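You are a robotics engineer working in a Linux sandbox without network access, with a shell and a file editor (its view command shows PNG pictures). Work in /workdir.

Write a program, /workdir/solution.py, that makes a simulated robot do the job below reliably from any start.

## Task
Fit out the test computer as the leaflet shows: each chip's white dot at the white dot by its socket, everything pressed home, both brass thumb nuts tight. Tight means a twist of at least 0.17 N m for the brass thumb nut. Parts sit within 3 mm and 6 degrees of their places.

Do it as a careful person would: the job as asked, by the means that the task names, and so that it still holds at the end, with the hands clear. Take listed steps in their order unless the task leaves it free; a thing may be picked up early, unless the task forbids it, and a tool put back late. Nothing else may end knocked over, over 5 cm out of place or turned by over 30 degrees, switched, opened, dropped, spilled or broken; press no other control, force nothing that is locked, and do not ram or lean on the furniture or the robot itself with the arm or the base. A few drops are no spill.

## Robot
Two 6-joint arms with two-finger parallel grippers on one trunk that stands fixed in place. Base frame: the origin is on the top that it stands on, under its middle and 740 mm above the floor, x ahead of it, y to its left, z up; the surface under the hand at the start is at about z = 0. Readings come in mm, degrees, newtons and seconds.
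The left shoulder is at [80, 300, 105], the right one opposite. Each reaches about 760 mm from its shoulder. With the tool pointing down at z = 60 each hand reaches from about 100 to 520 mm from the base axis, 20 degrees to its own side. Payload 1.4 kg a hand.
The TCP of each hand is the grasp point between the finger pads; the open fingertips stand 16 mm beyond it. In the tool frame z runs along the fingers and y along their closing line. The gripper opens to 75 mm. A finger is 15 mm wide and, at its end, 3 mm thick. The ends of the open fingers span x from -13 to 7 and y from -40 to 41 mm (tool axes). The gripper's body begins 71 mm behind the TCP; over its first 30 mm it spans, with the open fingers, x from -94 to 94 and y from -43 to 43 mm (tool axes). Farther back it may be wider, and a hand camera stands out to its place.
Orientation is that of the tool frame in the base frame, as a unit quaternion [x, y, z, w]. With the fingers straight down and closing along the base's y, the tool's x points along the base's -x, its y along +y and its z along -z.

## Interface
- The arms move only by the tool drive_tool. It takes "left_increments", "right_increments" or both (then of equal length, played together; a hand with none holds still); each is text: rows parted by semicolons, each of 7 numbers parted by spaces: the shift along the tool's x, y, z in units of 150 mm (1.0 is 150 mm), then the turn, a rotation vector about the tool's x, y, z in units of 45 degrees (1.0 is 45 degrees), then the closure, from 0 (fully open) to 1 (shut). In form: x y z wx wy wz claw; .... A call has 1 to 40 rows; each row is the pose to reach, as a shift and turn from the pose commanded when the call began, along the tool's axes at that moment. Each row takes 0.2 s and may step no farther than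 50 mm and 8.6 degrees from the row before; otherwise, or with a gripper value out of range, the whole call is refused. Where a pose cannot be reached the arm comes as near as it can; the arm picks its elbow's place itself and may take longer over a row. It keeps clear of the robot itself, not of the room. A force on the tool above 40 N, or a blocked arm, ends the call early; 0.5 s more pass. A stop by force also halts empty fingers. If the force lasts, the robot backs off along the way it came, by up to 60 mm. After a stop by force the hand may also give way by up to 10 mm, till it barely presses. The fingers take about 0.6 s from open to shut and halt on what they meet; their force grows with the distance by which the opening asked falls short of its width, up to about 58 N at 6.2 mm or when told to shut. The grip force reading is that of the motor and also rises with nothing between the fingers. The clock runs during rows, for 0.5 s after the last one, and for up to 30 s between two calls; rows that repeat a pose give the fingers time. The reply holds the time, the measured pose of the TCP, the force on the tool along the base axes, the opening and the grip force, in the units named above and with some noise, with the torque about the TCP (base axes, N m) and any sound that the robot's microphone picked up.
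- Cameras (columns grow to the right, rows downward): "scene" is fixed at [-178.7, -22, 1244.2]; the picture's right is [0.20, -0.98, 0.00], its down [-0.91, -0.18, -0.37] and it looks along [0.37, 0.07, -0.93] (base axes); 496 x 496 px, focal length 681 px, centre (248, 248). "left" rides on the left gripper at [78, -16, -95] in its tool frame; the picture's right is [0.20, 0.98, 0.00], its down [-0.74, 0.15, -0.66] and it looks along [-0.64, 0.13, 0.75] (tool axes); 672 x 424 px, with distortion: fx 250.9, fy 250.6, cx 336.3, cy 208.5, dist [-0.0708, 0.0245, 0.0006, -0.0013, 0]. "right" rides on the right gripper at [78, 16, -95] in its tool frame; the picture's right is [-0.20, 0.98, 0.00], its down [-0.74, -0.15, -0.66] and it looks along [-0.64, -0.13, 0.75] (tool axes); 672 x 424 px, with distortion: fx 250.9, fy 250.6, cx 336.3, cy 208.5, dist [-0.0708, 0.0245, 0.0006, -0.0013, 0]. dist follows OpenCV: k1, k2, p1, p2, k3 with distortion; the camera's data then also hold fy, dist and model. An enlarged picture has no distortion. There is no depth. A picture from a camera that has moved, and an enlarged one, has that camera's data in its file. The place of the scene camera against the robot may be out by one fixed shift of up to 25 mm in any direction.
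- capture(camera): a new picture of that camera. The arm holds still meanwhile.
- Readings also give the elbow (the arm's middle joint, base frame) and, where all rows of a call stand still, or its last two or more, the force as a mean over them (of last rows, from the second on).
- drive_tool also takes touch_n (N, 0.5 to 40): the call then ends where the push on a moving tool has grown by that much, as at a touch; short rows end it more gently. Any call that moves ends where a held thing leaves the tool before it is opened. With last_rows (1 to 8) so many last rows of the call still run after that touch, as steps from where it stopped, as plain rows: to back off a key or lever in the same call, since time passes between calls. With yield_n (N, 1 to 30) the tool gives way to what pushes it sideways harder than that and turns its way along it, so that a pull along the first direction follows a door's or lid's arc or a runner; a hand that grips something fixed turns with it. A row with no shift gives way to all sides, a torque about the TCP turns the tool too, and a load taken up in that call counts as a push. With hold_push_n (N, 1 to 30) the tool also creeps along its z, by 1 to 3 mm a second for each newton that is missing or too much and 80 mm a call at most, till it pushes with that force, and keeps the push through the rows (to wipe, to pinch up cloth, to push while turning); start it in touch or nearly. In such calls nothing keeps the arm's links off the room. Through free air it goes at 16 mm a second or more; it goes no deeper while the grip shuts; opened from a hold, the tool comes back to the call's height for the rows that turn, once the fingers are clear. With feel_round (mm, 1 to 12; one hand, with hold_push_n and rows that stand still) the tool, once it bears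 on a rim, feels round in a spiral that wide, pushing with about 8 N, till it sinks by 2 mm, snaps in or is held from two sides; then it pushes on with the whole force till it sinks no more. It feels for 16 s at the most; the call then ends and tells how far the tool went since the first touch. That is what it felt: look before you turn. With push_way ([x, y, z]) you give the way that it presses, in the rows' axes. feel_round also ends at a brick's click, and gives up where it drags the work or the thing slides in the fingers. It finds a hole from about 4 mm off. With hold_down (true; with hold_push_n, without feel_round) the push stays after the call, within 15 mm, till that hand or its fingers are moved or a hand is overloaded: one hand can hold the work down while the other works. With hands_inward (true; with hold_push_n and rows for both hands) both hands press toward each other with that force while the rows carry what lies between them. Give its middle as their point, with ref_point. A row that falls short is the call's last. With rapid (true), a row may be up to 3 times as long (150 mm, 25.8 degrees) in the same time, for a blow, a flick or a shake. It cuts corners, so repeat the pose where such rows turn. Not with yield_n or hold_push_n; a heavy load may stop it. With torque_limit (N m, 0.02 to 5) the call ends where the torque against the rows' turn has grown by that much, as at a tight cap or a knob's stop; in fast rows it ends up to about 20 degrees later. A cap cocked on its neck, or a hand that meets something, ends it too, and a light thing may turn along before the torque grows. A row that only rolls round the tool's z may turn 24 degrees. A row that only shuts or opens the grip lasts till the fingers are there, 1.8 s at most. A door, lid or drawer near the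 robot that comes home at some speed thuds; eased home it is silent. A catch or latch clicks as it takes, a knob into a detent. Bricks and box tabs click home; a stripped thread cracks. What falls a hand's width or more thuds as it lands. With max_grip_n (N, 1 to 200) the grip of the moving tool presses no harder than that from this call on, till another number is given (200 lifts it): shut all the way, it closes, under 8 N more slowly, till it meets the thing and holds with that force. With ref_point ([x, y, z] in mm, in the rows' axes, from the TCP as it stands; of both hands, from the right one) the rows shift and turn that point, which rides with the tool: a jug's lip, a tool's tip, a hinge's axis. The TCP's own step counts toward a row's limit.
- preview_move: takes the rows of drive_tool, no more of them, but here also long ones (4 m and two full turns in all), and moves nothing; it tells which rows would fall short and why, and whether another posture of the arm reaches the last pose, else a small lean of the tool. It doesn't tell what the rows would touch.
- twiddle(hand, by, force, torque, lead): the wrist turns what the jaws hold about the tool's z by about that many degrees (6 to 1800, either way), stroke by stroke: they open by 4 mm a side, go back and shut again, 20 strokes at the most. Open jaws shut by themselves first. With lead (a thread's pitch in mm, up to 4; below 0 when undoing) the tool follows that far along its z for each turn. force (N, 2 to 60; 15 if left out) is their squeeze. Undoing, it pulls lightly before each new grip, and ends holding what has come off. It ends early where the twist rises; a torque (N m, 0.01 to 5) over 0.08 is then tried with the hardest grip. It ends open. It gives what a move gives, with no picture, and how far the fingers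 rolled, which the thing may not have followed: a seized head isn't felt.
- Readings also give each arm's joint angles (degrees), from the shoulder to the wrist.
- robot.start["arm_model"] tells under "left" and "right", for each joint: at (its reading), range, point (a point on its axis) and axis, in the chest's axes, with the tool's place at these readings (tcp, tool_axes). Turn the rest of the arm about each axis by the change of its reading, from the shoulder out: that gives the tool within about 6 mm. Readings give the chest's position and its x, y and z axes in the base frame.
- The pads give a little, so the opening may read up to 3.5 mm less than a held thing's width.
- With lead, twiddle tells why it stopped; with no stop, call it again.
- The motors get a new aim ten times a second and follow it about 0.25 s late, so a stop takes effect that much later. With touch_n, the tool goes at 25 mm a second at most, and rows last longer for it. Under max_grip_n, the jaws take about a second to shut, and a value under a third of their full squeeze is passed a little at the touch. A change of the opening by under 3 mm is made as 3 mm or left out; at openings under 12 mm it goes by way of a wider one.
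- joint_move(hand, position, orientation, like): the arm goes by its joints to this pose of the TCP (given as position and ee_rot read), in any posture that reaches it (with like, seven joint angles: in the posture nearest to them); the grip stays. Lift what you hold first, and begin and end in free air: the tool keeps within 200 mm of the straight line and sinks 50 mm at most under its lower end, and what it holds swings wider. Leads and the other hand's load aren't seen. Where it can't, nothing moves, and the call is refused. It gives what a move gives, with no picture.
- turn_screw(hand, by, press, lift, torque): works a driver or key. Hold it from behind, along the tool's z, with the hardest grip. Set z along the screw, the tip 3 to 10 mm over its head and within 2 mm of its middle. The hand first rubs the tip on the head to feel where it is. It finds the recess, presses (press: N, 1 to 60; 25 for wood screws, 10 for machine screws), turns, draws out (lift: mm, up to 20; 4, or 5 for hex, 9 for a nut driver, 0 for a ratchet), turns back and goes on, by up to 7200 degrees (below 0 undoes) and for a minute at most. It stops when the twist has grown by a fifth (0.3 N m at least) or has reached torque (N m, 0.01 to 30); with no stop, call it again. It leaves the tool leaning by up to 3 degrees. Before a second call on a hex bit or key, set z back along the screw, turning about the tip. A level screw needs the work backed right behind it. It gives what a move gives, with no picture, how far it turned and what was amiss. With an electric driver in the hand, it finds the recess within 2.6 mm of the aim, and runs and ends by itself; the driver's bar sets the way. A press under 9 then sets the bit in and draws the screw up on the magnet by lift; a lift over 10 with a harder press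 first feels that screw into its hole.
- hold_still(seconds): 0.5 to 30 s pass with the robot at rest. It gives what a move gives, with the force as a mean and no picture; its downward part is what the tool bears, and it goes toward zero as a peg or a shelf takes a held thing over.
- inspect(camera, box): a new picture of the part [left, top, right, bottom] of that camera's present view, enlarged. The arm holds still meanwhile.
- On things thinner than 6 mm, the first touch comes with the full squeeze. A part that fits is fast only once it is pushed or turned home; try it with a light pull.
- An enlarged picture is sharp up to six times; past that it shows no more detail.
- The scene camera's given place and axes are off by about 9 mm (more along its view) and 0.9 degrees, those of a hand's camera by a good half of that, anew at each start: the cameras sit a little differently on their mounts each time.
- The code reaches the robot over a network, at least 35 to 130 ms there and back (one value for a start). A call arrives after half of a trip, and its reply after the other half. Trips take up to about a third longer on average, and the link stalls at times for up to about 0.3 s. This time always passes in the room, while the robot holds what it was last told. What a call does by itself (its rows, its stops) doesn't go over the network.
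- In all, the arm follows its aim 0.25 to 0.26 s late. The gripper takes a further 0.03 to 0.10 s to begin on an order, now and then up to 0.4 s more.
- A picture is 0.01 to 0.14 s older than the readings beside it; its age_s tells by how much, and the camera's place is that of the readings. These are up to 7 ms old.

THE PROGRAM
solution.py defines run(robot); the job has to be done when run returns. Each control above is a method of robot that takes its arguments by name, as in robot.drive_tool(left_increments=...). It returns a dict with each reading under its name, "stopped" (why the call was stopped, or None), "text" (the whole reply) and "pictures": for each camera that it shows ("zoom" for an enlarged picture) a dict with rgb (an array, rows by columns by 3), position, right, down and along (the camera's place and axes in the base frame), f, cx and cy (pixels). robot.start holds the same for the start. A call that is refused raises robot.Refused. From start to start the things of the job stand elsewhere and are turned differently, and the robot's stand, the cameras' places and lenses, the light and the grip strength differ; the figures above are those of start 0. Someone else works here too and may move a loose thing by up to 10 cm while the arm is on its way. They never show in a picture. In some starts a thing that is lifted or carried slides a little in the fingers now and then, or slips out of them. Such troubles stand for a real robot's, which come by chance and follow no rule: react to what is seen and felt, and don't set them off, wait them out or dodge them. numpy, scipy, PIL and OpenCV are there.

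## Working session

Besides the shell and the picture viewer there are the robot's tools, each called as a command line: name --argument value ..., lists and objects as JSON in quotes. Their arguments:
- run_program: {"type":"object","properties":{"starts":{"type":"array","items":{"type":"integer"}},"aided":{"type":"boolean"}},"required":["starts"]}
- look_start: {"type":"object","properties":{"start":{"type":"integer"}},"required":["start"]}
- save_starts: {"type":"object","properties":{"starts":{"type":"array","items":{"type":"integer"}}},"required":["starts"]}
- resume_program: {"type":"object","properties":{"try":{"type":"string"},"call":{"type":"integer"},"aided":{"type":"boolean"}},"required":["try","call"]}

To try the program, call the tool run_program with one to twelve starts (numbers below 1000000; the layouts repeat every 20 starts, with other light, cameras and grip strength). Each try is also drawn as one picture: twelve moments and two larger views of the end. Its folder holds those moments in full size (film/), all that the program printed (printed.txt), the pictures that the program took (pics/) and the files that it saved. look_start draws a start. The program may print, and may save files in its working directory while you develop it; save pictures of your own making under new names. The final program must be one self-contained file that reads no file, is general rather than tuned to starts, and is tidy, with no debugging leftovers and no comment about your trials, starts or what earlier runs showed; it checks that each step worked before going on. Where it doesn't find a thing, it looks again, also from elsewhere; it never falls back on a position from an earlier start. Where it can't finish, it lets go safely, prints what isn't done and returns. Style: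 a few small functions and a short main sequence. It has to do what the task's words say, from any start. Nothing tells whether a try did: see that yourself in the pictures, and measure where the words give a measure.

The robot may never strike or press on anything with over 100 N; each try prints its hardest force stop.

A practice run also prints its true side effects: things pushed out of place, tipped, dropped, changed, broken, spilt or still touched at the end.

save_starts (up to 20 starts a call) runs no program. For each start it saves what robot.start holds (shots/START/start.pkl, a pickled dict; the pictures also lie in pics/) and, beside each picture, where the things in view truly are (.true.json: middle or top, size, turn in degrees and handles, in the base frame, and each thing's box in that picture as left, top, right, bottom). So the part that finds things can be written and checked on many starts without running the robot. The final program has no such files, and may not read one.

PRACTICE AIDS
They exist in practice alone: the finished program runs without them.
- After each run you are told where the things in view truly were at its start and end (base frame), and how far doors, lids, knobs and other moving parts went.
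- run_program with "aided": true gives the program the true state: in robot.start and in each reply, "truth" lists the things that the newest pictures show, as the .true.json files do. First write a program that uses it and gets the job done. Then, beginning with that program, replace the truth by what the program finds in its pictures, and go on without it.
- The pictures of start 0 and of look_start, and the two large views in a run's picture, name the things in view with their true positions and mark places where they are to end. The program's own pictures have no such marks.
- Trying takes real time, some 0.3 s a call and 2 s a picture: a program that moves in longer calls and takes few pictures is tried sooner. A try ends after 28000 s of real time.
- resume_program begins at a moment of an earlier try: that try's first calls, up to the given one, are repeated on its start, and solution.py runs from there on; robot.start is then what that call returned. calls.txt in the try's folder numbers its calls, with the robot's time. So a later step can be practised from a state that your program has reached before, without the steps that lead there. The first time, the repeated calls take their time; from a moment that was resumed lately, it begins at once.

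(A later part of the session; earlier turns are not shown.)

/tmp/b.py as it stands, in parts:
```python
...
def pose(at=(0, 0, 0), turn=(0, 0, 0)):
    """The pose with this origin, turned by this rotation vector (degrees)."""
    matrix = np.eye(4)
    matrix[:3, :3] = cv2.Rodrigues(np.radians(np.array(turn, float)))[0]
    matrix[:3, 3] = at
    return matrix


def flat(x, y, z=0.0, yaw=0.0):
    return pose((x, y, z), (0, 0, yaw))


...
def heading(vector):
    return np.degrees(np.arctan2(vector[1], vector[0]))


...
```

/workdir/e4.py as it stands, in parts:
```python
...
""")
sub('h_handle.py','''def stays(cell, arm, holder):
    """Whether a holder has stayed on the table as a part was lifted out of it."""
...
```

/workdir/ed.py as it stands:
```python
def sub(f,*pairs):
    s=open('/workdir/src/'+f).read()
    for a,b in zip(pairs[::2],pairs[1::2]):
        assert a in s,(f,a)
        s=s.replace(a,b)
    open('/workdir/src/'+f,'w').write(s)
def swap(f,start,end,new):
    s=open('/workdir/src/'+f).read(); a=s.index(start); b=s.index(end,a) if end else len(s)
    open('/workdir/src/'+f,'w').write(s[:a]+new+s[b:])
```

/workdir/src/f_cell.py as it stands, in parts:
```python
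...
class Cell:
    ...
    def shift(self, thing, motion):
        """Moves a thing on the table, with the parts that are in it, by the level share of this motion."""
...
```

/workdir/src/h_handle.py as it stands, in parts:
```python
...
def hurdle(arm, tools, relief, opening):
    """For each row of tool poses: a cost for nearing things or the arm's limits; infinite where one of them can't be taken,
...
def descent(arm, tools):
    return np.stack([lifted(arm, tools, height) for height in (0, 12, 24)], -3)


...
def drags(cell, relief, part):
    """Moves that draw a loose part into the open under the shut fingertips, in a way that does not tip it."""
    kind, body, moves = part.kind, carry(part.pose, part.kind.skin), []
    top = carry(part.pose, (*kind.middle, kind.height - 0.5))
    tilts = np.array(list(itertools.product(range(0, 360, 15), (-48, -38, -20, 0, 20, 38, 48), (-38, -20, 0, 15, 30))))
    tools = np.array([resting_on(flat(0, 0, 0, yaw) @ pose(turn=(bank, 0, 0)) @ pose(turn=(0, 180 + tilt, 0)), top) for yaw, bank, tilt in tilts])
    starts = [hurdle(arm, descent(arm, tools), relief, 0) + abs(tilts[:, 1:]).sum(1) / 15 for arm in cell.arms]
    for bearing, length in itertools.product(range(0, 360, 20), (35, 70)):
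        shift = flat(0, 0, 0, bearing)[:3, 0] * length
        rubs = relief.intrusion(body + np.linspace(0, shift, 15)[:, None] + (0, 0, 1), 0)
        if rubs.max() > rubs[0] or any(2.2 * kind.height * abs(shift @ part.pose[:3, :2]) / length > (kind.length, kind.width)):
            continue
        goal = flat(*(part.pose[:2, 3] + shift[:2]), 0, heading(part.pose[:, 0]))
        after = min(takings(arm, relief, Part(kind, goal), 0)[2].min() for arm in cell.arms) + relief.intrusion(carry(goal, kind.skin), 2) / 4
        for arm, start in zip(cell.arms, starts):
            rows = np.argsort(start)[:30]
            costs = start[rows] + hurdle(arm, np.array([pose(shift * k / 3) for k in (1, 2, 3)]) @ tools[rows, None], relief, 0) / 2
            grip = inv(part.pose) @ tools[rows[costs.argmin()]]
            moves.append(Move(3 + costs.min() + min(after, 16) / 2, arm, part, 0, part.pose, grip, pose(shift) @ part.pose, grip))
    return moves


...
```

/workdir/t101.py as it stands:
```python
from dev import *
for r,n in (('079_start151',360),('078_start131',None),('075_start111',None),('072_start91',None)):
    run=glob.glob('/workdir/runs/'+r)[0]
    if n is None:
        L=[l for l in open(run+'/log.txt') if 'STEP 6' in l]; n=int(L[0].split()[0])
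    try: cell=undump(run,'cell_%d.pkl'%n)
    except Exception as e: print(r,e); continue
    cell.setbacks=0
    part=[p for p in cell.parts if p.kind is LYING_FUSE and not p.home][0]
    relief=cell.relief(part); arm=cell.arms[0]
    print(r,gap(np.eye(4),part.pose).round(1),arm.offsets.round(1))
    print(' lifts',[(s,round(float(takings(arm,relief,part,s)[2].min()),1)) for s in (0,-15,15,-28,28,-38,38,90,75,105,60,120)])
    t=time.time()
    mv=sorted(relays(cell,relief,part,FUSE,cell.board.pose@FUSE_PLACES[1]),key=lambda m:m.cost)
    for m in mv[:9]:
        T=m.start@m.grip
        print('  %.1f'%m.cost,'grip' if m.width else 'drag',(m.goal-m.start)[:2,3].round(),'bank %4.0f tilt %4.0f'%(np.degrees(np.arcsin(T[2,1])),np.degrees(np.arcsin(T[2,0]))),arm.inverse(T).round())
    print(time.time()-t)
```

```bash
cd /workdir && python - <<'E'
from ed import *
sub('h_handle.py',
'''    """Moves that draw a loose part into the open under the shut fingertips, in a way that does not tip it."""''',
'''    """Moves that draw a loose part into the open under the shut fingertips: in a way that does not tip it, and not
    behind the robot, where the table ends. Fingers that lean far to one side hold it badly."""''',
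'''    starts = [hurdle(arm, descent(arm, tools), relief, 0) + abs(tilts[:, 1:]).sum(1) / 15 for arm in cell.arms]''',
'''    leaning = abs(tilts[:, 1:]).sum(1) / 15 + 18 * (abs(tilts[:, 1]) > 30)
    starts = [hurdle(arm, descent(arm, tools), relief, 0) + leaning for arm in cell.arms]''',
'''        if rubs.max() > rubs[0] or any(2.2 * kind.height * abs(shift @ part.pose[:3, :2]) / length > (kind.length, kind.width)):
            continue
        goal = flat(*(part.pose[:2, 3] + shift[:2]), 0, heading(part.pose[:, 0]))
''',
'''        tips = any(2.2 * kind.height * abs(shift @ part.pose[:3, :2]) / length > (kind.length, kind.width))
        goal = flat(*(part.pose[:2, 3] + shift[:2]), 0, heading(part.pose[:, 0]))
        if rubs.max() > rubs[0] or tips or goal[0, 3] < min(part.pose[0, 3], 0):
            continue
''')
E
python t101.py
```

```text
079_start151 [-49.3 404.8  -0.1  -0.1   0.1  40.6] [-2.5 -0.2  0.7  2.4  1.  -0.3]
 lifts [(0, inf), (-15, inf), (15, inf), (-28, inf), (28, inf), (-38, inf), (38, 108.1), (90, 118.1), (75, 103.4), (105, inf), (60, 71.7), (120, inf)]
  37.9 drag [66. 24.] bank  -20 tilt   28 [-88.   3. 143.  62. 113. -73.]
  38.3 drag [27. 22.] bank   20 tilt   28 [-139.   23.  118.   75.   93.   32.]
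  43.7 drag [33. 12.] bank   20 tilt  -35 [-105.   -5.  139.   66.  128.   90.]
  46.7 drag [18. 30.] bank  -20 tilt  -19 [-129.    1.  131.   74.   79. -113.]
  46.7 drag [ 6. 34.] bank  -20 tilt  -19 [-129.    1.  131.   74.   79. -113.]
  55.6 drag [35.  0.] bank  -20 tilt   28 [-88.   3. 143.  62. 113. -73.]
  72.0 drag [ 33. -12.] bank  -38 tilt  -16 [-131.   19.  119.   82.   77.  -99.]
  89.1 grip [ 156. -431.] bank    0 tilt   10 [-122.   -2.  135.   56.   94.  -21.]
  inf drag [35.  0.] bank  -48 tilt  -24 [-126.   33.  110.   94.   81. -114.]
0.9644472599029541
078_start131 [-49.  407.2  -0.1   0.1  -0.   40.8] [-2.4 -0.2  0.7  2.3  1.  -0.4]
 lifts [(0, inf), (-15, inf), (15, inf), (-28, inf), (28, 116.8), (-38, inf), (38, 80.7), (90, 95.1), (75, 89.1), (105, inf), (60, 61.4), (120, inf)]
  28.3 drag [33. 12.] bank   20 tilt  -35 [-104.   -4.  138.   66.  128.   91.]
  29.9 drag [27. 22.] bank   20 tilt  -19 [-113.  -14.  142.   54.  118.   49.]
  29.9 drag [66. 24.] bank   20 tilt  -19 [-113.  -14.  142.   54.  118.   49.]
  31.1 drag [18. 30.] bank  -20 tilt  -19 [-128.    1.  131.   74.   79. -112.]
  35.1 drag [ 6. 34.] bank  -20 tilt  -19 [-133.    1.  131.   72.   75. -102.]
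  36.7 drag [35.  0.] bank  -20 tilt   28 [-88.   3. 142.  62. 113. -73.]
  38.0 drag [70.  0.] bank  -20 tilt   28 [-88.   3. 142.  62. 113. -73.]
  63.2 drag [ 33. -12.] bank  -20 tilt   28 [-88.   3. 142.  62. 113. -73.]
  68.0 grip [ 157. -433.] bank   -0 tilt   10 [-122.   -2.  135.   56.   94.  -21.]
1.0336613655090332
075_start111 [-50.8 405.7   0.   -0.3  -0.   40.3] [-2.4 -0.1  0.7  2.2  1.  -0.3]
 lifts [(0, inf), (-15, inf), (15, inf), (-28, inf), (28, 146.6), (-38, inf), (38, 97.5), (90, 114.8), (75, 102.9), (105, inf), (60, 62.4), (120, inf)]
  32.4 drag [66. 24.] bank  -20 tilt   28 [-89.   3. 143.  62. 113. -73.]
  32.9 drag [27. 22.] bank   20 tilt   28 [-139.   23.  117.   75.   93.   32.]
  37.3 drag [33. 12.] bank   20 tilt  -35 [-105.   -4.  139.   66.  128.   90.]
  40.6 drag [18. 30.] bank  -20 tilt  -19 [-129.    1.  131.   74.   79. -113.]
  40.7 drag [ 6. 34.] bank  -20 tilt  -19 [-129.    1.  131.   74.   79. -113.]
  48.3 drag [35.  0.] bank  -20 tilt   28 [-89.   3. 143.  62. 113. -73.]
  79.0 grip [ 158. -432.] bank   -0 tilt   10 [-123.   -2.  135.   57.   94.  -22.]
  81.4 drag [ 33. -12.] bank  -20 tilt   28 [-89.   3. 143.  62. 113. -73.]
  inf drag [35.  0.] bank  -48 tilt  -24 [-126.   34.  110.   94.   81. -114.]
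0.976489782333374
072_start91 [-49.7 407.1  -0.1  -0.1  -0.1  40.6] [-2.4 -0.2  0.7  2.2  1.1 -0.1]
 lifts [(0, inf), (-15, inf), (15, inf), (-28, inf), (28, 120.8), (-38, inf), (38, 82.9), (90, 87.1), (75, 89.8), (105, inf), (60, 52.9), (120, inf)]
  25.7 drag [27. 22.] bank   20 tilt   28 [-138.   23.  117.   75.   92.   33.]
  28.4 drag [33. 12.] bank   20 tilt  -35 [-105.   -4.  139.   66.  128.   90.]
  30.9 drag [66. 24.] bank   20 tilt  -19 [-114.  -14.  142.   54.  118.   48.]
  32.3 drag [18. 30.] bank  -20 tilt  -19 [-128.    1.  131.   74.   79. -112.]
  36.3 drag [ 6. 34.] bank  -20 tilt  -19 [-133.    1.  131.   72.   75. -102.]
  38.0 drag [35.  0.] bank  -20 tilt   28 [-88.   3. 142.  62. 113. -73.]
  38.5 drag [70.  0.] bank  -20 tilt   28 [-88.   3. 142.  62. 113. -73.]
  65.7 drag [ 33. -12.] bank  -20 tilt   28 [-88.   3. 142.  62. 113. -73.]
  68.6 grip [ 157. -433.] bank   -0 tilt   10 [-122.   -2.  135.   56.   94.  -21.]
0.9735836982727051
```

run_program --starts '[171,191,161,170,172,174,175,176,159,162,164,160]' --aided true

```text
start 171: the program ran to its end; ended at 177 s after 90 calls; force stops 1, the hardest at 40 N; side effects: none; picture: runs/080_start171/film.png
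truly, at the start (base frame, mm): card clamp bar middle [83.0, 100.0, 4.0], turned 127.0 degrees; processor chip middle [172.0, 376.0, 16.0], turned -83.0 degrees; video chip middle [257.0, 427.0, 16.0], turned 97.0 degrees; test rom chip middle [164.0, 449.0, 16.0], turned 97.0 degrees; test rom chip middle [209.0, 448.0, 16.0], turned -83.0 degrees; clock chip middle [217.0, 380.0, 18.0], turned -83.0 degrees; heat sink middle [413.0, 299.0, 6.0], turned -165.0 degrees; blade fuse middle [-23.0, 412.0, 3.0], turned -52.0 degrees; blade fuse middle [126.0, 233.0, 3.0], turned 89.0 degrees; memory module middle [167.0, -54.0, 20.0], turned -108.0 degrees; memory module middle [194.0, -63.0, 20.0], turned -108.0 degrees; memory module middle [221.0, -71.0, 20.0], turned -108.0 degrees; memory module middle [247.0, -80.0, 20.0], turned -108.0 degrees; blue plug-in card middle [314.0, -101.0, 41.0], turned -108.0 degrees; yellow plug-in card middle [346.0, -111.0, 41.0], turned -108.0 degrees; red plug-in card middle [281.0, -91.0, 41.0], turned -108.0 degrees
truly, at the end (base frame, mm): card clamp bar middle [83.0, 100.0, 4.0], turned 127.0 degrees; processor chip middle [172.0, 376.0, 16.0], turned -83.0 degrees; video chip middle [257.0, 427.0, 16.0], turned 97.0 degrees; test rom chip middle [164.0, 449.0, 16.0], turned 97.0 degrees; test rom chip middle [209.0, 448.0, 16.0], turned -83.0 degrees; clock chip middle [217.0, 380.0, 18.0], turned -83.0 degrees; heat sink middle [413.0, 299.0, 6.0], turned -165.0 degrees; blade fuse middle [-23.0, 412.0, 3.0], turned -52.0 degrees; blade fuse middle [126.0, 233.0, 3.0], turned 89.0 degrees; memory module middle [167.0, -54.0, 20.0], turned -108.0 degrees; memory module middle [194.0, -63.0, 20.0], turned -108.0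 degrees; memory module middle [221.0, -71.0, 20.0], turned -108.0 degrees; memory module middle [247.0, -80.0, 20.0], turned -108.0 degrees; blue plug-in card middle [314.0, -101.0, 41.0], turned -108.0 degrees; yellow plug-in card middle [346.0, -111.0, 41.0], turned -108.0 degrees; red plug-in card middle [281.0, -91.0, 41.0], turned -108.0 degrees
Traceback (most recent call last):
  File "/workdir/dev.py", line 140, in harness
    try: body(R)
         ~~~~^^^
  File "solution.py", line 6, in body
    else: cell=Cell(robot); set_up(cell); checkpoint()
                            ~~~~~~^^^^^^
  File "/workdir/all.py", line 1988, in set_up
  File "/workdir/all.py", line 1029, in calibrate
core.Trouble: the left camera does not find the board

calls 90 robot s 177 real 283 (in calls 50) cpu 87

start 191: the program ran to its end; ended at 2162 s after 1107 calls; force stops 1, the hardest at 40 N; side effects: none; picture: runs/080_start191/film.png
truly, at the start (base frame, mm): card clamp bar middle [83.0, 100.0, 4.0], turned 127.0 degrees; video chip middle [257.0, 427.0, 16.0], turned 97.0 degrees; clock chip middle [217.0, 380.0, 18.0], turned -83.0 degrees; heat sink middle [413.0, 299.0, 6.0], turned -165.0 degrees; blade fuse middle [126.0, 233.0, 3.0], turned 89.0 degrees; memory module middle [167.0, -54.0, 20.0], turned -108.0 degrees; memory module middle [194.0, -63.0, 20.0], turned -108.0 degrees; memory module middle [221.0, -71.0, 20.0], turned -108.0 degrees; memory module middle [247.0, -80.0, 20.0], turned -108.0 degrees; blue plug-in card middle [314.0, -101.0, 41.0], turned -108.0 degrees; yellow plug-in card middle [346.0, -111.0, 41.0], turned -108.0 degrees; red plug-in card middle [281.0, -91.0, 41.0], turned -108.0 degrees; brass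 thumb nut middle [403.0, 111.0, 7.0], turned -23.0 degrees; brass thumb nut middle [429.0, 1.0, 7.0], turned -70.0 degrees; control panel middle [305.0, -288.0, 28.0], turned 0.0 degrees; panel rest middle [305.0, -288.0, 13.0], turned 0.0 degrees
truly, at the end (base frame, mm): card clamp bar middle [312.0, 235.0, 90.0], turned -90.0 degrees; processor chip middle [227.0, 268.0, 20.0], turned -90.0 degrees; test rom chip middle [227.0, 134.0, 20.0], turned -90.0 degrees; test rom chip middle [227.0, 83.0, 20.0], turned -90.0 degrees; clock chip middle [187.0, 272.0, 23.0], turned -90.0 degrees; heat sink middle [227.0, 196.0, 29.0], turned 90.0 degrees; blade fuse middle [189.0, 165.0, 27.0], turned -90.0 degrees; blade fuse middle [189.0, 206.0, 27.0], turned 90.0 degrees; memory module middle [350.0, 112.0, 29.0], turned -90.0 degrees; memory module middle [326.0, 112.0, 29.0], turned -90.0 degrees; memory module middle [302.0, 112.0, 29.0], turned -90.0 degrees; memory module middle [278.0, 112.0, 29.0], turned -90.0 degrees; blue plug-in card middle [284.0, 235.0, 52.0], turned -90.0 degrees; yellow plug-in card middle [310.0, 235.0, 52.0], turned -90.0 degrees; red plug-in card middle [336.0, 235.0, 52.0], turned -90.0 degrees; brass thumb nut middle [360.0, 235.0, 101.0], turned 140.0 degrees
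steps done 18
calls 1107 robot s 2162 real 1373 (in calls 1088) cpu 138

start 161: the program ran to its end; ended at 2194 s after 1112 calls; force stops 0; side effects: none; picture: runs/080_start161/film.png
truly, at the start (base frame, mm): card clamp bar middle [478.0, 422.0, 4.0], turned 16.0 degrees; processor chip middle [226.0, 520.0, 16.0], turned -89.0 degrees; video chip middle [315.0, 562.0, 16.0], turned 91.0 degrees; test rom chip middle [225.0, 594.0, 16.0], turned 91.0 degrees; test rom chip middle [270.0, 588.0, 16.0], turned -89.0 degrees; clock chip middle [271.0, 520.0, 18.0], turned -89.0 degrees; heat sink middle [453.0, 664.0, 6.0], turned -21.0 degrees; blade fuse middle [290.0, 693.0, 3.0], turned 10.0 degrees; blade fuse middle [359.0, 486.0, 6.0], turned 92.0 degrees; memory module middle [157.0, 103.0, 20.0], turned -97.0 degrees; memory module middle [185.0, 100.0, 20.0], turned -97.0 degrees; memory module middle [212.0, 97.0, 20.0], turned -97.0 degrees; memory module middle [240.0, 94.0, 20.0], turned -97.0 degrees; blue plug-in card middle [309.0, 86.0, 41.0], turned -97.0 degrees; yellow plug-in card middle [343.0, 82.0, 41.0], turned -97.0 degrees; red plug-in card middle [276.0, 90.0, 41.0], turned -97.0 degrees
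truly, at the end (base frame, mm): card clamp bar middle [361.0, 386.0, 90.0], turned -90.0 degrees; processor chip middle [277.0, 418.0, 20.0], turned -90.0 degrees; video chip middle [277.0, 346.0, 20.0], turned -90.0 degrees; test rom chip middle [277.0, 284.0, 20.0], turned -90.0 degrees; test rom chip middle [277.0, 233.0, 20.0], turned -90.0 degrees; clock chip middle [237.0, 422.0, 23.0], turned -90.0 degrees; heat sink middle [277.0, 346.0, 29.0], turned -90.0 degrees; blade fuse middle [239.0, 314.0, 27.0], turned 90.0 degrees; blade fuse middle [239.0, 356.0, 27.0], turned -90.0 degrees; memory module middle [352.0, 262.0, 29.0], turned -90.0 degrees; memory module middle [376.0, 262.0, 29.0], turned -90.0 degrees; memory module middle [400.0, 262.0, 29.0], turned -90.0 degrees; memory module middle [328.0, 262.0, 29.0], turned -90.0 degrees; blue plug-in card middle [334.0, 385.0, 52.0], turned -90.0 degrees; yellow plug-in card middle [360.0, 385.0, 52.0], turned -90.0 degrees; red plug-in card middle [386.0, 385.0, 52.0], turned -90.0 degrees
steps done 18
calls 1112 robot s 2194 real 1420 (in calls 1160) cpu 130

start 170: the program ran to its end; ended at 1238 s after 679 calls; force stops 0; side effects: none; picture: runs/080_start170/film.png
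truly, at the start (base frame, mm): card clamp bar middle [467.0, 375.0, 4.0], turned 6.0 degrees; processor chip middle [123.0, 545.0, 16.0], turned -96.0 degrees; video chip middle [217.0, 575.0, 16.0], turned 84.0 degrees; test rom chip middle [131.0, 618.0, 16.0], turned 84.0 degrees; test rom chip middle [175.0, 606.0, 16.0], turned -96.0 degrees; clock chip middle [168.0, 539.0, 18.0], turned -96.0 degrees; heat sink middle [132.0, 379.0, 6.0], turned 172.0 degrees; blade fuse middle [134.0, 691.0, 3.0], turned -45.0 degrees; blade fuse middle [227.0, 492.0, 4.0], turned -166.0 degrees; memory module middle [181.0, 64.0, 20.0], turned -86.0 degrees; memory module middle [209.0, 66.0, 20.0], turned -86.0 degrees; memory module middle [237.0, 68.0, 20.0], turned -86.0 degrees; memory module middle [265.0, 71.0, 20.0], turned -86.0 degrees; blue plug-in card middle [334.0, 76.0, 41.0], turned -86.0 degrees; yellow plug-in card middle [368.0, 78.0, 41.0], turned -86.0 degrees; red plug-in card middle [301.0, 73.0, 41.0], turned -86.0 degrees
truly, at the end (base frame, mm): card clamp bar middle [468.0, 375.0, 4.0], turned 6.0 degrees; processor chip middle [354.0, 339.0, 24.0], turned -123.0 degrees; video chip middle [315.0, 278.0, 27.0], turned -123.0 degrees; test rom chip middle [253.0, 184.0, 32.0], turned -123.0 degrees; test rom chip middle [281.0, 227.0, 30.0], turned -123.0 degrees; clock chip middle [323.0, 364.0, 24.0], turned -123.0 degrees; heat sink middle [132.0, 379.0, 6.0], turned 172.0 degrees; blade fuse middle [447.0, 516.0, 3.0], turned -29.0 degrees; blade fuse middle [288.0, 308.0, 31.0], turned 57.0 degrees; memory module middle [153.0, 51.0, 20.0], turned -94.0 degrees; memory module middle [181.0, 49.0, 20.0], turned -94.0 degrees; memory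 module middle [209.0, 47.0, 20.0], turned -94.0 degrees; memory module middle [237.0, 45.0, 20.0], turned -94.0 degrees; blue plug-in card middle [306.0, 40.0, 41.0], turned -94.0 degrees; yellow plug-in card middle [340.0, 37.0, 41.0], turned -94.0 degrees; red plug-in card middle [272.0, 42.0, 41.0], turned -94.0 degrees
stopped the fuse can't be fitted (no fuse is in sight)
steps done 6
calls 679 robot s 1238 real 755 (in calls 510) cpu 114

start 172: the program ran to its end; ended at 2359 s after 1138 calls; force stops 2, the hardest at 40 N; side effects: none; picture: runs/080_start172/film.png
truly, at the start (base frame, mm): card clamp bar middle [469.0, 103.0, 4.0], turned 22.0 degrees; processor chip middle [257.0, 223.0, 16.0], turned -89.0 degrees; video chip middle [346.0, 266.0, 16.0], turned 91.0 degrees; test rom chip middle [255.0, 297.0, 16.0], turned 91.0 degrees; test rom chip middle [300.0, 291.0, 16.0], turned -89.0 degrees; clock chip middle [302.0, 223.0, 18.0], turned -89.0 degrees; heat sink middle [365.0, 380.0, 6.0], turned -166.0 degrees; blade fuse middle [395.0, 259.0, 9.0], turned 137.0 degrees; blade fuse middle [296.0, 362.0, 3.0], turned 15.0 degrees; memory module middle [228.0, -255.0, 20.0], turned -83.0 degrees; memory module middle [256.0, -251.0, 20.0], turned -83.0 degrees; memory module middle [284.0, -248.0, 20.0], turned -83.0 degrees; memory module middle [311.0, -245.0, 20.0], turned -83.0 degrees; blue plug-in card middle [381.0, -236.0, 41.0], turned -83.0 degrees; yellow plug-in card middle [414.0, -232.0, 41.0], turned -83.0 degrees; red plug-in card middle [347.0, -240.0, 41.0], turned -83.0 degrees
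truly, at the end (base frame, mm): card clamp bar middle [361.0, 86.0, 90.0], turned 90.0 degrees; processor chip middle [277.0, 118.0, 20.0], turned -90.0 degrees; video chip middle [277.0, 46.0, 20.0], turned -90.0 degrees; test rom chip middle [277.0, -16.0, 20.0], turned -90.0 degrees; clock chip middle [237.0, 122.0, 23.0], turned -90.0 degrees; heat sink middle [277.0, 46.0, 29.0], turned 90.0 degrees; blade fuse middle [239.0, 14.0, 27.0], turned -90.0 degrees; blade fuse middle [239.0, 56.0, 27.0], turned 90.0 degrees; memory module middle [376.0, -37.0, 29.0], turned -90.0 degrees; blue plug-in card middle [334.0, 85.0, 52.0], turned -90.0 degrees; yellow plug-in card middle [360.0, 85.0, 52.0], turned -90.0 degrees; red plug-in card middle [386.0, 85.0, 52.0], turned -90.0 degrees; brass thumb nut middle [410.0, 86.0, 101.0], turned -50.0 degrees; brass thumb nut middle [312.0, 85.0, 101.0], turned -47.0 degrees; card holder middle [325.0, -243.0, 11.0], turned -83.0 degrees; chip holder middle [333.0, 257.0, 8.0], turned -89.0 degrees
steps done 18
calls 1138 robot s 2359 real 1491 (in calls 1198) cpu 144

start 174: the program ran to its end; ended at 2225 s after 1099 calls; force stops 0; side effects: none; picture: runs/080_start174/film.png
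truly, at the start (base frame, mm): card clamp bar middle [453.0, 345.0, 4.0], turned 1.0 degrees; video chip middle [264.0, 532.0, 16.0], turned 97.0 degrees; clock chip middle [246.0, 465.0, 12.0], turned 102.0 degrees; heat sink middle [471.0, 219.0, 6.0], turned -169.0 degrees; blade fuse middle [479.0, 481.0, 3.0], turned 45.0 degrees; blade fuse middle [352.0, 514.0, 9.0], turned -11.0 degrees; memory module middle [121.0, 72.0, 20.0], turned -111.0 degrees; memory module middle [147.0, 62.0, 20.0], turned -111.0 degrees; memory module middle [173.0, 52.0, 20.0], turned -111.0 degrees; memory module middle [199.0, 42.0, 20.0], turned -111.0 degrees; blue plug-in card middle [264.0, 18.0, 41.0], turned -111.0 degrees; yellow plug-in card middle [296.0, 6.0, 41.0], turned -111.0 degrees; red plug-in card middle [232.0, 30.0, 41.0], turned -111.0 degrees; brass thumb nut middle [424.0, 96.0, 7.0], turned -43.0 degrees; brass thumb nut middle [366.0, 19.0, 7.0], turned -6.0 degrees; lever unit middle [440.0, -345.0, 41.0], turned -82.0 degrees
truly, at the end (base frame, mm): card clamp bar middle [360.0, 336.0, 90.0], turned -90.0 degrees; processor chip middle [277.0, 368.0, 20.0], turned -90.0 degrees; test rom chip middle [277.0, 234.0, 20.0], turned -90.0 degrees; test rom chip middle [277.0, 183.0, 20.0], turned -90.0 degrees; clock chip middle [237.0, 372.0, 23.0], turned -90.0 degrees; heat sink middle [277.0, 296.0, 29.0], turned 90.0 degrees; blade fuse middle [239.0, 306.0, 27.0], turned 90.0 degrees; blade fuse middle [239.0, 265.0, 27.0], turned 90.0 degrees; memory module middle [328.0, 212.0, 29.0], turned -90.0 degrees; memory module middle [400.0, 212.0, 29.0], turned -90.0 degrees; memory module middle [376.0, 212.0, 29.0], turned -90.0 degrees;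 memory module middle [352.0, 213.0, 29.0], turned -90.0 degrees; blue plug-in card middle [334.0, 336.0, 52.0], turned -90.0 degrees; yellow plug-in card middle [360.0, 335.0, 52.0], turned -90.0 degrees; red plug-in card middle [386.0, 336.0, 52.0], turned -90.0 degrees; brass thumb nut middle [312.0, 335.0, 101.0], turned 134.0 degrees
steps done 18
calls 1099 robot s 2225 real 1410 (in calls 1157) cpu 128

start 175: the program ran to its end; ended at 2311 s after 1118 calls; force stops 0; side effects: none; picture: runs/080_start175/film.png
truly, at the start (base frame, mm): card clamp bar middle [151.0, 489.0, 4.0], turned -139.0 degrees; processor chip middle [245.0, 593.0, 16.0], turned -106.0 degrees; video chip middle [343.0, 607.0, 16.0], turned 74.0 degrees; test rom chip middle [265.0, 664.0, 16.0], turned 74.0 degrees; test rom chip middle [307.0, 645.0, 16.0], turned -106.0 degrees; clock chip middle [288.0, 580.0, 18.0], turned -106.0 degrees; heat sink middle [137.0, 336.0, 6.0], turned 92.0 degrees; blade fuse middle [474.0, 453.0, 3.0], turned 146.0 degrees; blade fuse middle [415.0, 595.0, 9.0], turned 28.0 degrees; memory module middle [108.0, 87.0, 20.0], turned -95.0 degrees; memory module middle [136.0, 85.0, 20.0], turned -95.0 degrees; memory module middle [163.0, 82.0, 20.0], turned -95.0 degrees; memory module middle [191.0, 80.0, 20.0], turned -95.0 degrees; blue plug-in card middle [261.0, 74.0, 41.0], turned -95.0 degrees; yellow plug-in card middle [295.0, 71.0, 41.0], turned -95.0 degrees; red plug-in card middle [227.0, 77.0, 41.0], turned -95.0 degrees
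truly, at the end (base frame, mm): card clamp bar middle [362.0, 385.0, 90.0], turned 89.0 degrees; processor chip middle [277.0, 418.0, 20.0], turned -90.0 degrees; video chip middle [277.0, 346.0, 20.0], turned -90.0 degrees; test rom chip middle [277.0, 233.0, 20.0], turned -90.0 degrees; test rom chip middle [277.0, 284.0, 20.0], turned -90.0 degrees; clock chip middle [237.0, 422.0, 23.0], turned -90.0 degrees; heat sink middle [277.0, 346.0, 29.0], turned -90.0 degrees; blade fuse middle [239.0, 314.0, 27.0], turned -90.0 degrees; blade fuse middle [239.0, 356.0, 27.0], turned -90.0 degrees; memory module middle [352.0, 262.0, 29.0], turned -90.0 degrees; memory module middle [376.0, 262.0, 29.0], turned -90.0 degrees; memory module middle [328.0, 262.0, 29.0], turned -90.0 degrees; blue plug-in card middle [334.0, 385.0, 52.0], turned -90.0 degrees; yellow plug-in card middle [360.0, 385.0, 52.0], turned -90.0 degrees; red plug-in card middle [386.0, 385.0, 52.0], turned -90.0 degrees; brass thumb nut middle [312.0, 385.0, 101.0], turned -54.0 degrees
steps done 18
calls 1118 robot s 2311 real 1408 (in calls 1130) cpu 144

start 176: the program ran to its end; ended at 2314 s after 1178 calls; force stops 0; side effects: none; picture: runs/080_start176/film.png
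truly, at the start (base frame, mm): card clamp bar middle [477.0, 44.0, 4.0], turned 1.0 degrees; processor chip middle [233.0, 204.0, 16.0], turned -86.0 degrees; video chip middle [320.0, 251.0, 16.0], turned 94.0 degrees; test rom chip middle [228.0, 278.0, 16.0], turned 94.0 degrees; test rom chip middle [273.0, 274.0, 16.0], turned -86.0 degrees; clock chip middle [278.0, 206.0, 18.0], turned -86.0 degrees; heat sink middle [384.0, 363.0, 6.0], turned -144.0 degrees; blade fuse middle [482.0, -5.0, 11.0], turned 159.0 degrees; blade fuse middle [447.0, 106.0, 3.0], turned 5.0 degrees; memory module middle [166.0, -205.0, 20.0], turned -85.0 degrees; memory module middle [194.0, -202.0, 20.0], turned -85.0 degrees; memory module middle [222.0, -200.0, 20.0], turned -85.0 degrees; memory module middle [250.0, -197.0, 20.0], turned -85.0 degrees; blue plug-in card middle [319.0, -191.0, 41.0], turned -85.0 degrees; yellow plug-in card middle [353.0, -187.0, 41.0], turned -85.0 degrees; red plug-in card middle [285.0, -194.0, 41.0], turned -85.0 degrees
truly, at the end (base frame, mm): card clamp bar middle [362.0, 85.0, 90.0], turned -91.0 degrees; processor chip middle [277.0, 118.0, 20.0], turned -90.0 degrees; video chip middle [277.0, 46.0, 20.0], turned -90.0 degrees; test rom chip middle [277.0, -67.0, 20.0], turned -90.0 degrees; test rom chip middle [277.0, -16.0, 20.0], turned -90.0 degrees; clock chip middle [237.0, 122.0, 23.0], turned -90.0 degrees; heat sink middle [277.0, 46.0, 29.0], turned 90.0 degrees; blade fuse middle [239.0, 14.0, 27.0], turned -90.0 degrees; blade fuse middle [239.0, 56.0, 27.0], turned -90.0 degrees; memory module middle [328.0, -37.0, 29.0], turned -90.0 degrees; memory module middle [352.0, -37.0, 29.0], turned -90.0 degrees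; memory module middle [376.0, -38.0, 29.0], turned -90.0 degrees; memory module middle [400.0, -38.0, 29.0], turned -90.0 degrees; blue plug-in card middle [334.0, 85.0, 52.0], turned -90.0 degrees; yellow plug-in card middle [360.0, 85.0, 52.0], turned -90.0 degrees; red plug-in card middle [386.0, 85.0, 52.0], turned -90.0 degrees
steps done 18
calls 1178 robot s 2314 real 1496 (in calls 1196) cpu 153

start 159: the program ran to its end; ended at 2023 s after 1005 calls; force stops 0; side effects: none; picture: runs/080_start159/film.png
truly, at the start (base frame, mm): card clamp bar middle [427.0, 225.0, 4.0], turned -14.0 degrees; processor chip middle [73.0, 457.0, 16.0], turned -88.0 degrees; test rom chip middle [71.0, 531.0, 16.0], turned 92.0 degrees; test rom chip middle [116.0, 525.0, 16.0], turned -88.0 degrees; heat sink middle [304.0, 540.0, 6.0], turned -97.0 degrees; blade fuse middle [372.0, 481.0, 3.0], turned -97.0 degrees; memory module middle [124.0, 62.0, 20.0], turned -100.0 degrees; memory module middle [152.0, 57.0, 20.0], turned -100.0 degrees; memory module middle [179.0, 52.0, 20.0], turned -100.0 degrees; memory module middle [207.0, 47.0, 20.0], turned -100.0 degrees; blue plug-in card middle [276.0, 36.0, 41.0], turned -100.0 degrees; yellow plug-in card middle [309.0, 30.0, 41.0], turned -100.0 degrees; red plug-in card middle [242.0, 41.0, 41.0], turned -100.0 degrees; brass thumb nut middle [377.0, 102.0, 7.0], turned -109.0 degrees; brass thumb nut middle [428.0, 97.0, 7.0], turned -24.0 degrees; lever unit middle [390.0, -345.0, 41.0], turned -82.0 degrees
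truly, at the end (base frame, mm): card clamp bar middle [312.0, 336.0, 90.0], turned 90.0 degrees; processor chip middle [227.0, 368.0, 20.0], turned -90.0 degrees; test rom chip middle [227.0, 234.0, 20.0], turned -90.0 degrees; test rom chip middle [227.0, 183.0, 20.0], turned -90.0 degrees; clock chip middle [187.0, 372.0, 23.0], turned -90.0 degrees; heat sink middle [227.0, 296.0, 29.0], turned 90.0 degrees; blade fuse middle [189.0, 306.0, 27.0], turned 90.0 degrees; blade fuse middle [189.0, 264.0, 27.0], turned -90.0 degrees; memory module middle [350.0, 212.0, 29.0], turned -90.0 degrees; memory module middle [278.0, 212.0, 29.0], turned -90.0 degrees; memory module middle [326.0, 212.0, 29.0], turned -90.0 degrees; memory module middle [302.0, 212.0, 29.0], turned -90.0 degrees; blue plug-in card middle [284.0, 335.0, 52.0], turned -90.0 degrees; yellow plug-in card middle [310.0, 335.0, 52.0], turned -90.0 degrees; red plug-in card middle [336.0, 335.0, 52.0], turned -90.0 degrees; brass thumb nut middle [360.0, 335.0, 101.0], turned 94.0 degrees
steps done 18
calls 1005 robot s 2022 real 1324 (in calls 1063) cpu 119

start 162: the program ran to its end; ended at 2214 s after 1105 calls; force stops 1, the hardest at 40 N; side effects: none; picture: runs/080_start162/film.png
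truly, at the start (base frame, mm): card clamp bar middle [479.0, 227.0, 4.0], turned -16.0 degrees; processor chip middle [255.0, 386.0, 16.0], turned -83.0 degrees; video chip middle [340.0, 438.0, 16.0], turned 97.0 degrees; test rom chip middle [246.0, 459.0, 16.0], turned 97.0 degrees; test rom chip middle [292.0, 458.0, 16.0], turned -83.0 degrees; clock chip middle [300.0, 390.0, 18.0], turned -83.0 degrees; heat sink middle [81.0, 447.0, 6.0], turned 29.0 degrees; blade fuse middle [146.0, 128.0, 3.0], turned 146.0 degrees; blade fuse middle [358.0, 357.0, 3.0], turned 45.0 degrees; memory module middle [158.0, -41.0, 20.0], turned -96.0 degrees; memory module middle [186.0, -44.0, 20.0], turned -96.0 degrees; memory module middle [214.0, -47.0, 20.0], turned -96.0 degrees; memory module middle [242.0, -50.0, 20.0], turned -96.0 degrees; blue plug-in card middle [311.0, -57.0, 41.0], turned -96.0 degrees; yellow plug-in card middle [345.0, -61.0, 41.0], turned -96.0 degrees; red plug-in card middle [277.0, -54.0, 41.0], turned -96.0 degrees
truly, at the end (base frame, mm): card clamp bar middle [361.0, 236.0, 90.0], turned 90.0 degrees; processor chip middle [277.0, 268.0, 20.0], turned -90.0 degrees; video chip middle [277.0, 196.0, 20.0], turned -90.0 degrees; test rom chip middle [277.0, 134.0, 20.0], turned -90.0 degrees; test rom chip middle [277.0, 83.0, 20.0], turned -90.0 degrees; clock chip middle [237.0, 272.0, 23.0], turned -90.0 degrees; heat sink middle [277.0, 196.0, 29.0], turned -90.0 degrees; blade fuse middle [239.0, 206.0, 27.0], turned -90.0 degrees; blade fuse middle [239.0, 164.0, 27.0], turned 90.0 degrees; memory module middle [400.0, 112.0, 29.0], turned -90.0 degrees; memory module middle [376.0, 112.0, 29.0], turned -90.0 degrees;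 memory module middle [352.0, 112.0, 29.0], turned -90.0 degrees; memory module middle [328.0, 112.0, 29.0], turned -90.0 degrees; blue plug-in card middle [334.0, 235.0, 52.0], turned -90.0 degrees; yellow plug-in card middle [360.0, 235.0, 52.0], turned -90.0 degrees; red plug-in card middle [386.0, 235.0, 52.0], turned -90.0 degrees
steps done 18
calls 1105 robot s 2214 real 1419 (in calls 1154) cpu 129

start 164: the program ran to its end; ended at 2375 s after 1175 calls; force stops 0; side effects: none; picture: runs/080_start164/film.png
truly, at the start (base frame, mm): card clamp bar middle [463.0, 92.0, 4.0], turned 8.0 degrees; processor chip middle [235.0, 256.0, 16.0], turned -101.0 degrees; video chip middle [331.0, 280.0, 16.0], turned 79.0 degrees; test rom chip middle [249.0, 329.0, 16.0], turned 79.0 degrees; test rom chip middle [292.0, 314.0, 16.0], turned -101.0 degrees; clock chip middle [279.0, 247.0, 18.0], turned -101.0 degrees; heat sink middle [532.0, 330.0, 6.0], turned -73.0 degrees; blade fuse middle [467.0, 247.0, 3.0], turned 121.0 degrees; blade fuse middle [155.0, 254.0, 3.0], turned -51.0 degrees; memory module middle [189.0, -211.0, 20.0], turned -85.0 degrees; memory module middle [217.0, -209.0, 20.0], turned -85.0 degrees; memory module middle [245.0, -207.0, 20.0], turned -85.0 degrees; memory module middle [273.0, -204.0, 20.0], turned -85.0 degrees; blue plug-in card middle [342.0, -199.0, 41.0], turned -85.0 degrees; yellow plug-in card middle [376.0, -196.0, 41.0], turned -85.0 degrees; red plug-in card middle [308.0, -201.0, 41.0], turned -85.0 degrees
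truly, at the end (base frame, mm): card clamp bar middle [362.0, 85.0, 90.0], turned 90.0 degrees; processor chip middle [277.0, 118.0, 20.0], turned -90.0 degrees; video chip middle [277.0, 46.0, 20.0], turned -90.0 degrees; test rom chip middle [277.0, -16.0, 20.0], turned -90.0 degrees; test rom chip middle [277.0, -67.0, 20.0], turned -90.0 degrees; clock chip middle [237.0, 122.0, 23.0], turned -90.0 degrees; heat sink middle [277.0, 46.0, 29.0], turned -91.0 degrees; blade fuse middle [239.0, 56.0, 27.0], turned 90.0 degrees; blade fuse middle [239.0, 14.0, 27.0], turned -90.0 degrees; memory module middle [328.0, -38.0, 29.0], turned -90.0 degrees; memory module middle [352.0, -38.0, 29.0], turned -90.0 degrees; memory module middle [376.0, -38.0, 29.0], turned -90.0 degrees; memory module middle [400.0, -38.0, 29.0], turned -90.0 degrees; blue plug-in card middle [334.0, 85.0, 52.0], turned -90.0 degrees; yellow plug-in card middle [360.0, 85.0, 52.0], turned -90.0 degrees; red plug-in card middle [386.0, 85.0, 52.0], turned -90.0 degrees
steps done 18
calls 1175 robot s 2375 real 1557 (in calls 1241) cpu 158

start 160: the program ran to its end; ended at 2195 s after 1090 calls; force stops 0; side effects: none; picture: runs/080_start160/film.png
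truly, at the start (base frame, mm): card clamp bar middle [471.0, 128.0, 4.0], turned -160.0 degrees; processor chip middle [260.0, 240.0, 16.0], turned -68.0 degrees; video chip middle [328.0, 312.0, 16.0], turned 112.0 degrees; test rom chip middle [232.0, 308.0, 16.0], turned 112.0 degrees; test rom chip middle [276.0, 319.0, 16.0], turned -68.0 degrees; clock chip middle [338.0, 227.0, 9.0], turned 161.0 degrees; heat sink middle [466.0, 234.0, 6.0], turned -108.0 degrees; blade fuse middle [135.0, 266.0, 3.0], turned -176.0 degrees; blade fuse middle [367.0, 178.0, 3.0], turned -164.0 degrees; memory module middle [184.0, -258.0, 20.0], turned -79.0 degrees; memory module middle [211.0, -252.0, 20.0], turned -79.0 degrees; memory module middle [239.0, -247.0, 20.0], turned -79.0 degrees; memory module middle [266.0, -242.0, 20.0], turned -79.0 degrees; blue plug-in card middle [335.0, -229.0, 41.0], turned -79.0 degrees; yellow plug-in card middle [368.0, -222.0, 41.0], turned -79.0 degrees; red plug-in card middle [301.0, -235.0, 41.0], turned -79.0 degrees
truly, at the end (base frame, mm): card clamp bar middle [362.0, 85.0, 90.0], turned -90.0 degrees; processor chip middle [277.0, 118.0, 20.0], turned -90.0 degrees; video chip middle [277.0, 46.0, 20.0], turned -90.0 degrees; test rom chip middle [277.0, -67.0, 20.0], turned -89.0 degrees; test rom chip middle [277.0, -16.0, 20.0], turned -90.0 degrees; clock chip middle [237.0, 122.0, 23.0], turned -90.0 degrees; heat sink middle [277.0, 46.0, 29.0], turned -90.0 degrees; blade fuse middle [239.0, 14.0, 27.0], turned -90.0 degrees; blade fuse middle [239.0, 56.0, 27.0], turned -90.0 degrees; memory module middle [328.0, -38.0, 29.0], turned -90.0 degrees; memory module middle [352.0, -38.0, 29.0], turned -90.0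 degrees; memory module middle [376.0, -38.0, 29.0], turned -90.0 degrees; memory module middle [400.0, -38.0, 29.0], turned -90.0 degrees; blue plug-in card middle [334.0, 85.0, 52.0], turned -90.0 degrees; yellow plug-in card middle [360.0, 85.0, 52.0], turned -90.0 degrees; red plug-in card middle [386.0, 85.0, 52.0], turned -90.0 degrees
steps done 18
calls 1090 robot s 2195 real 1445 (in calls 1172) cpu 130
```

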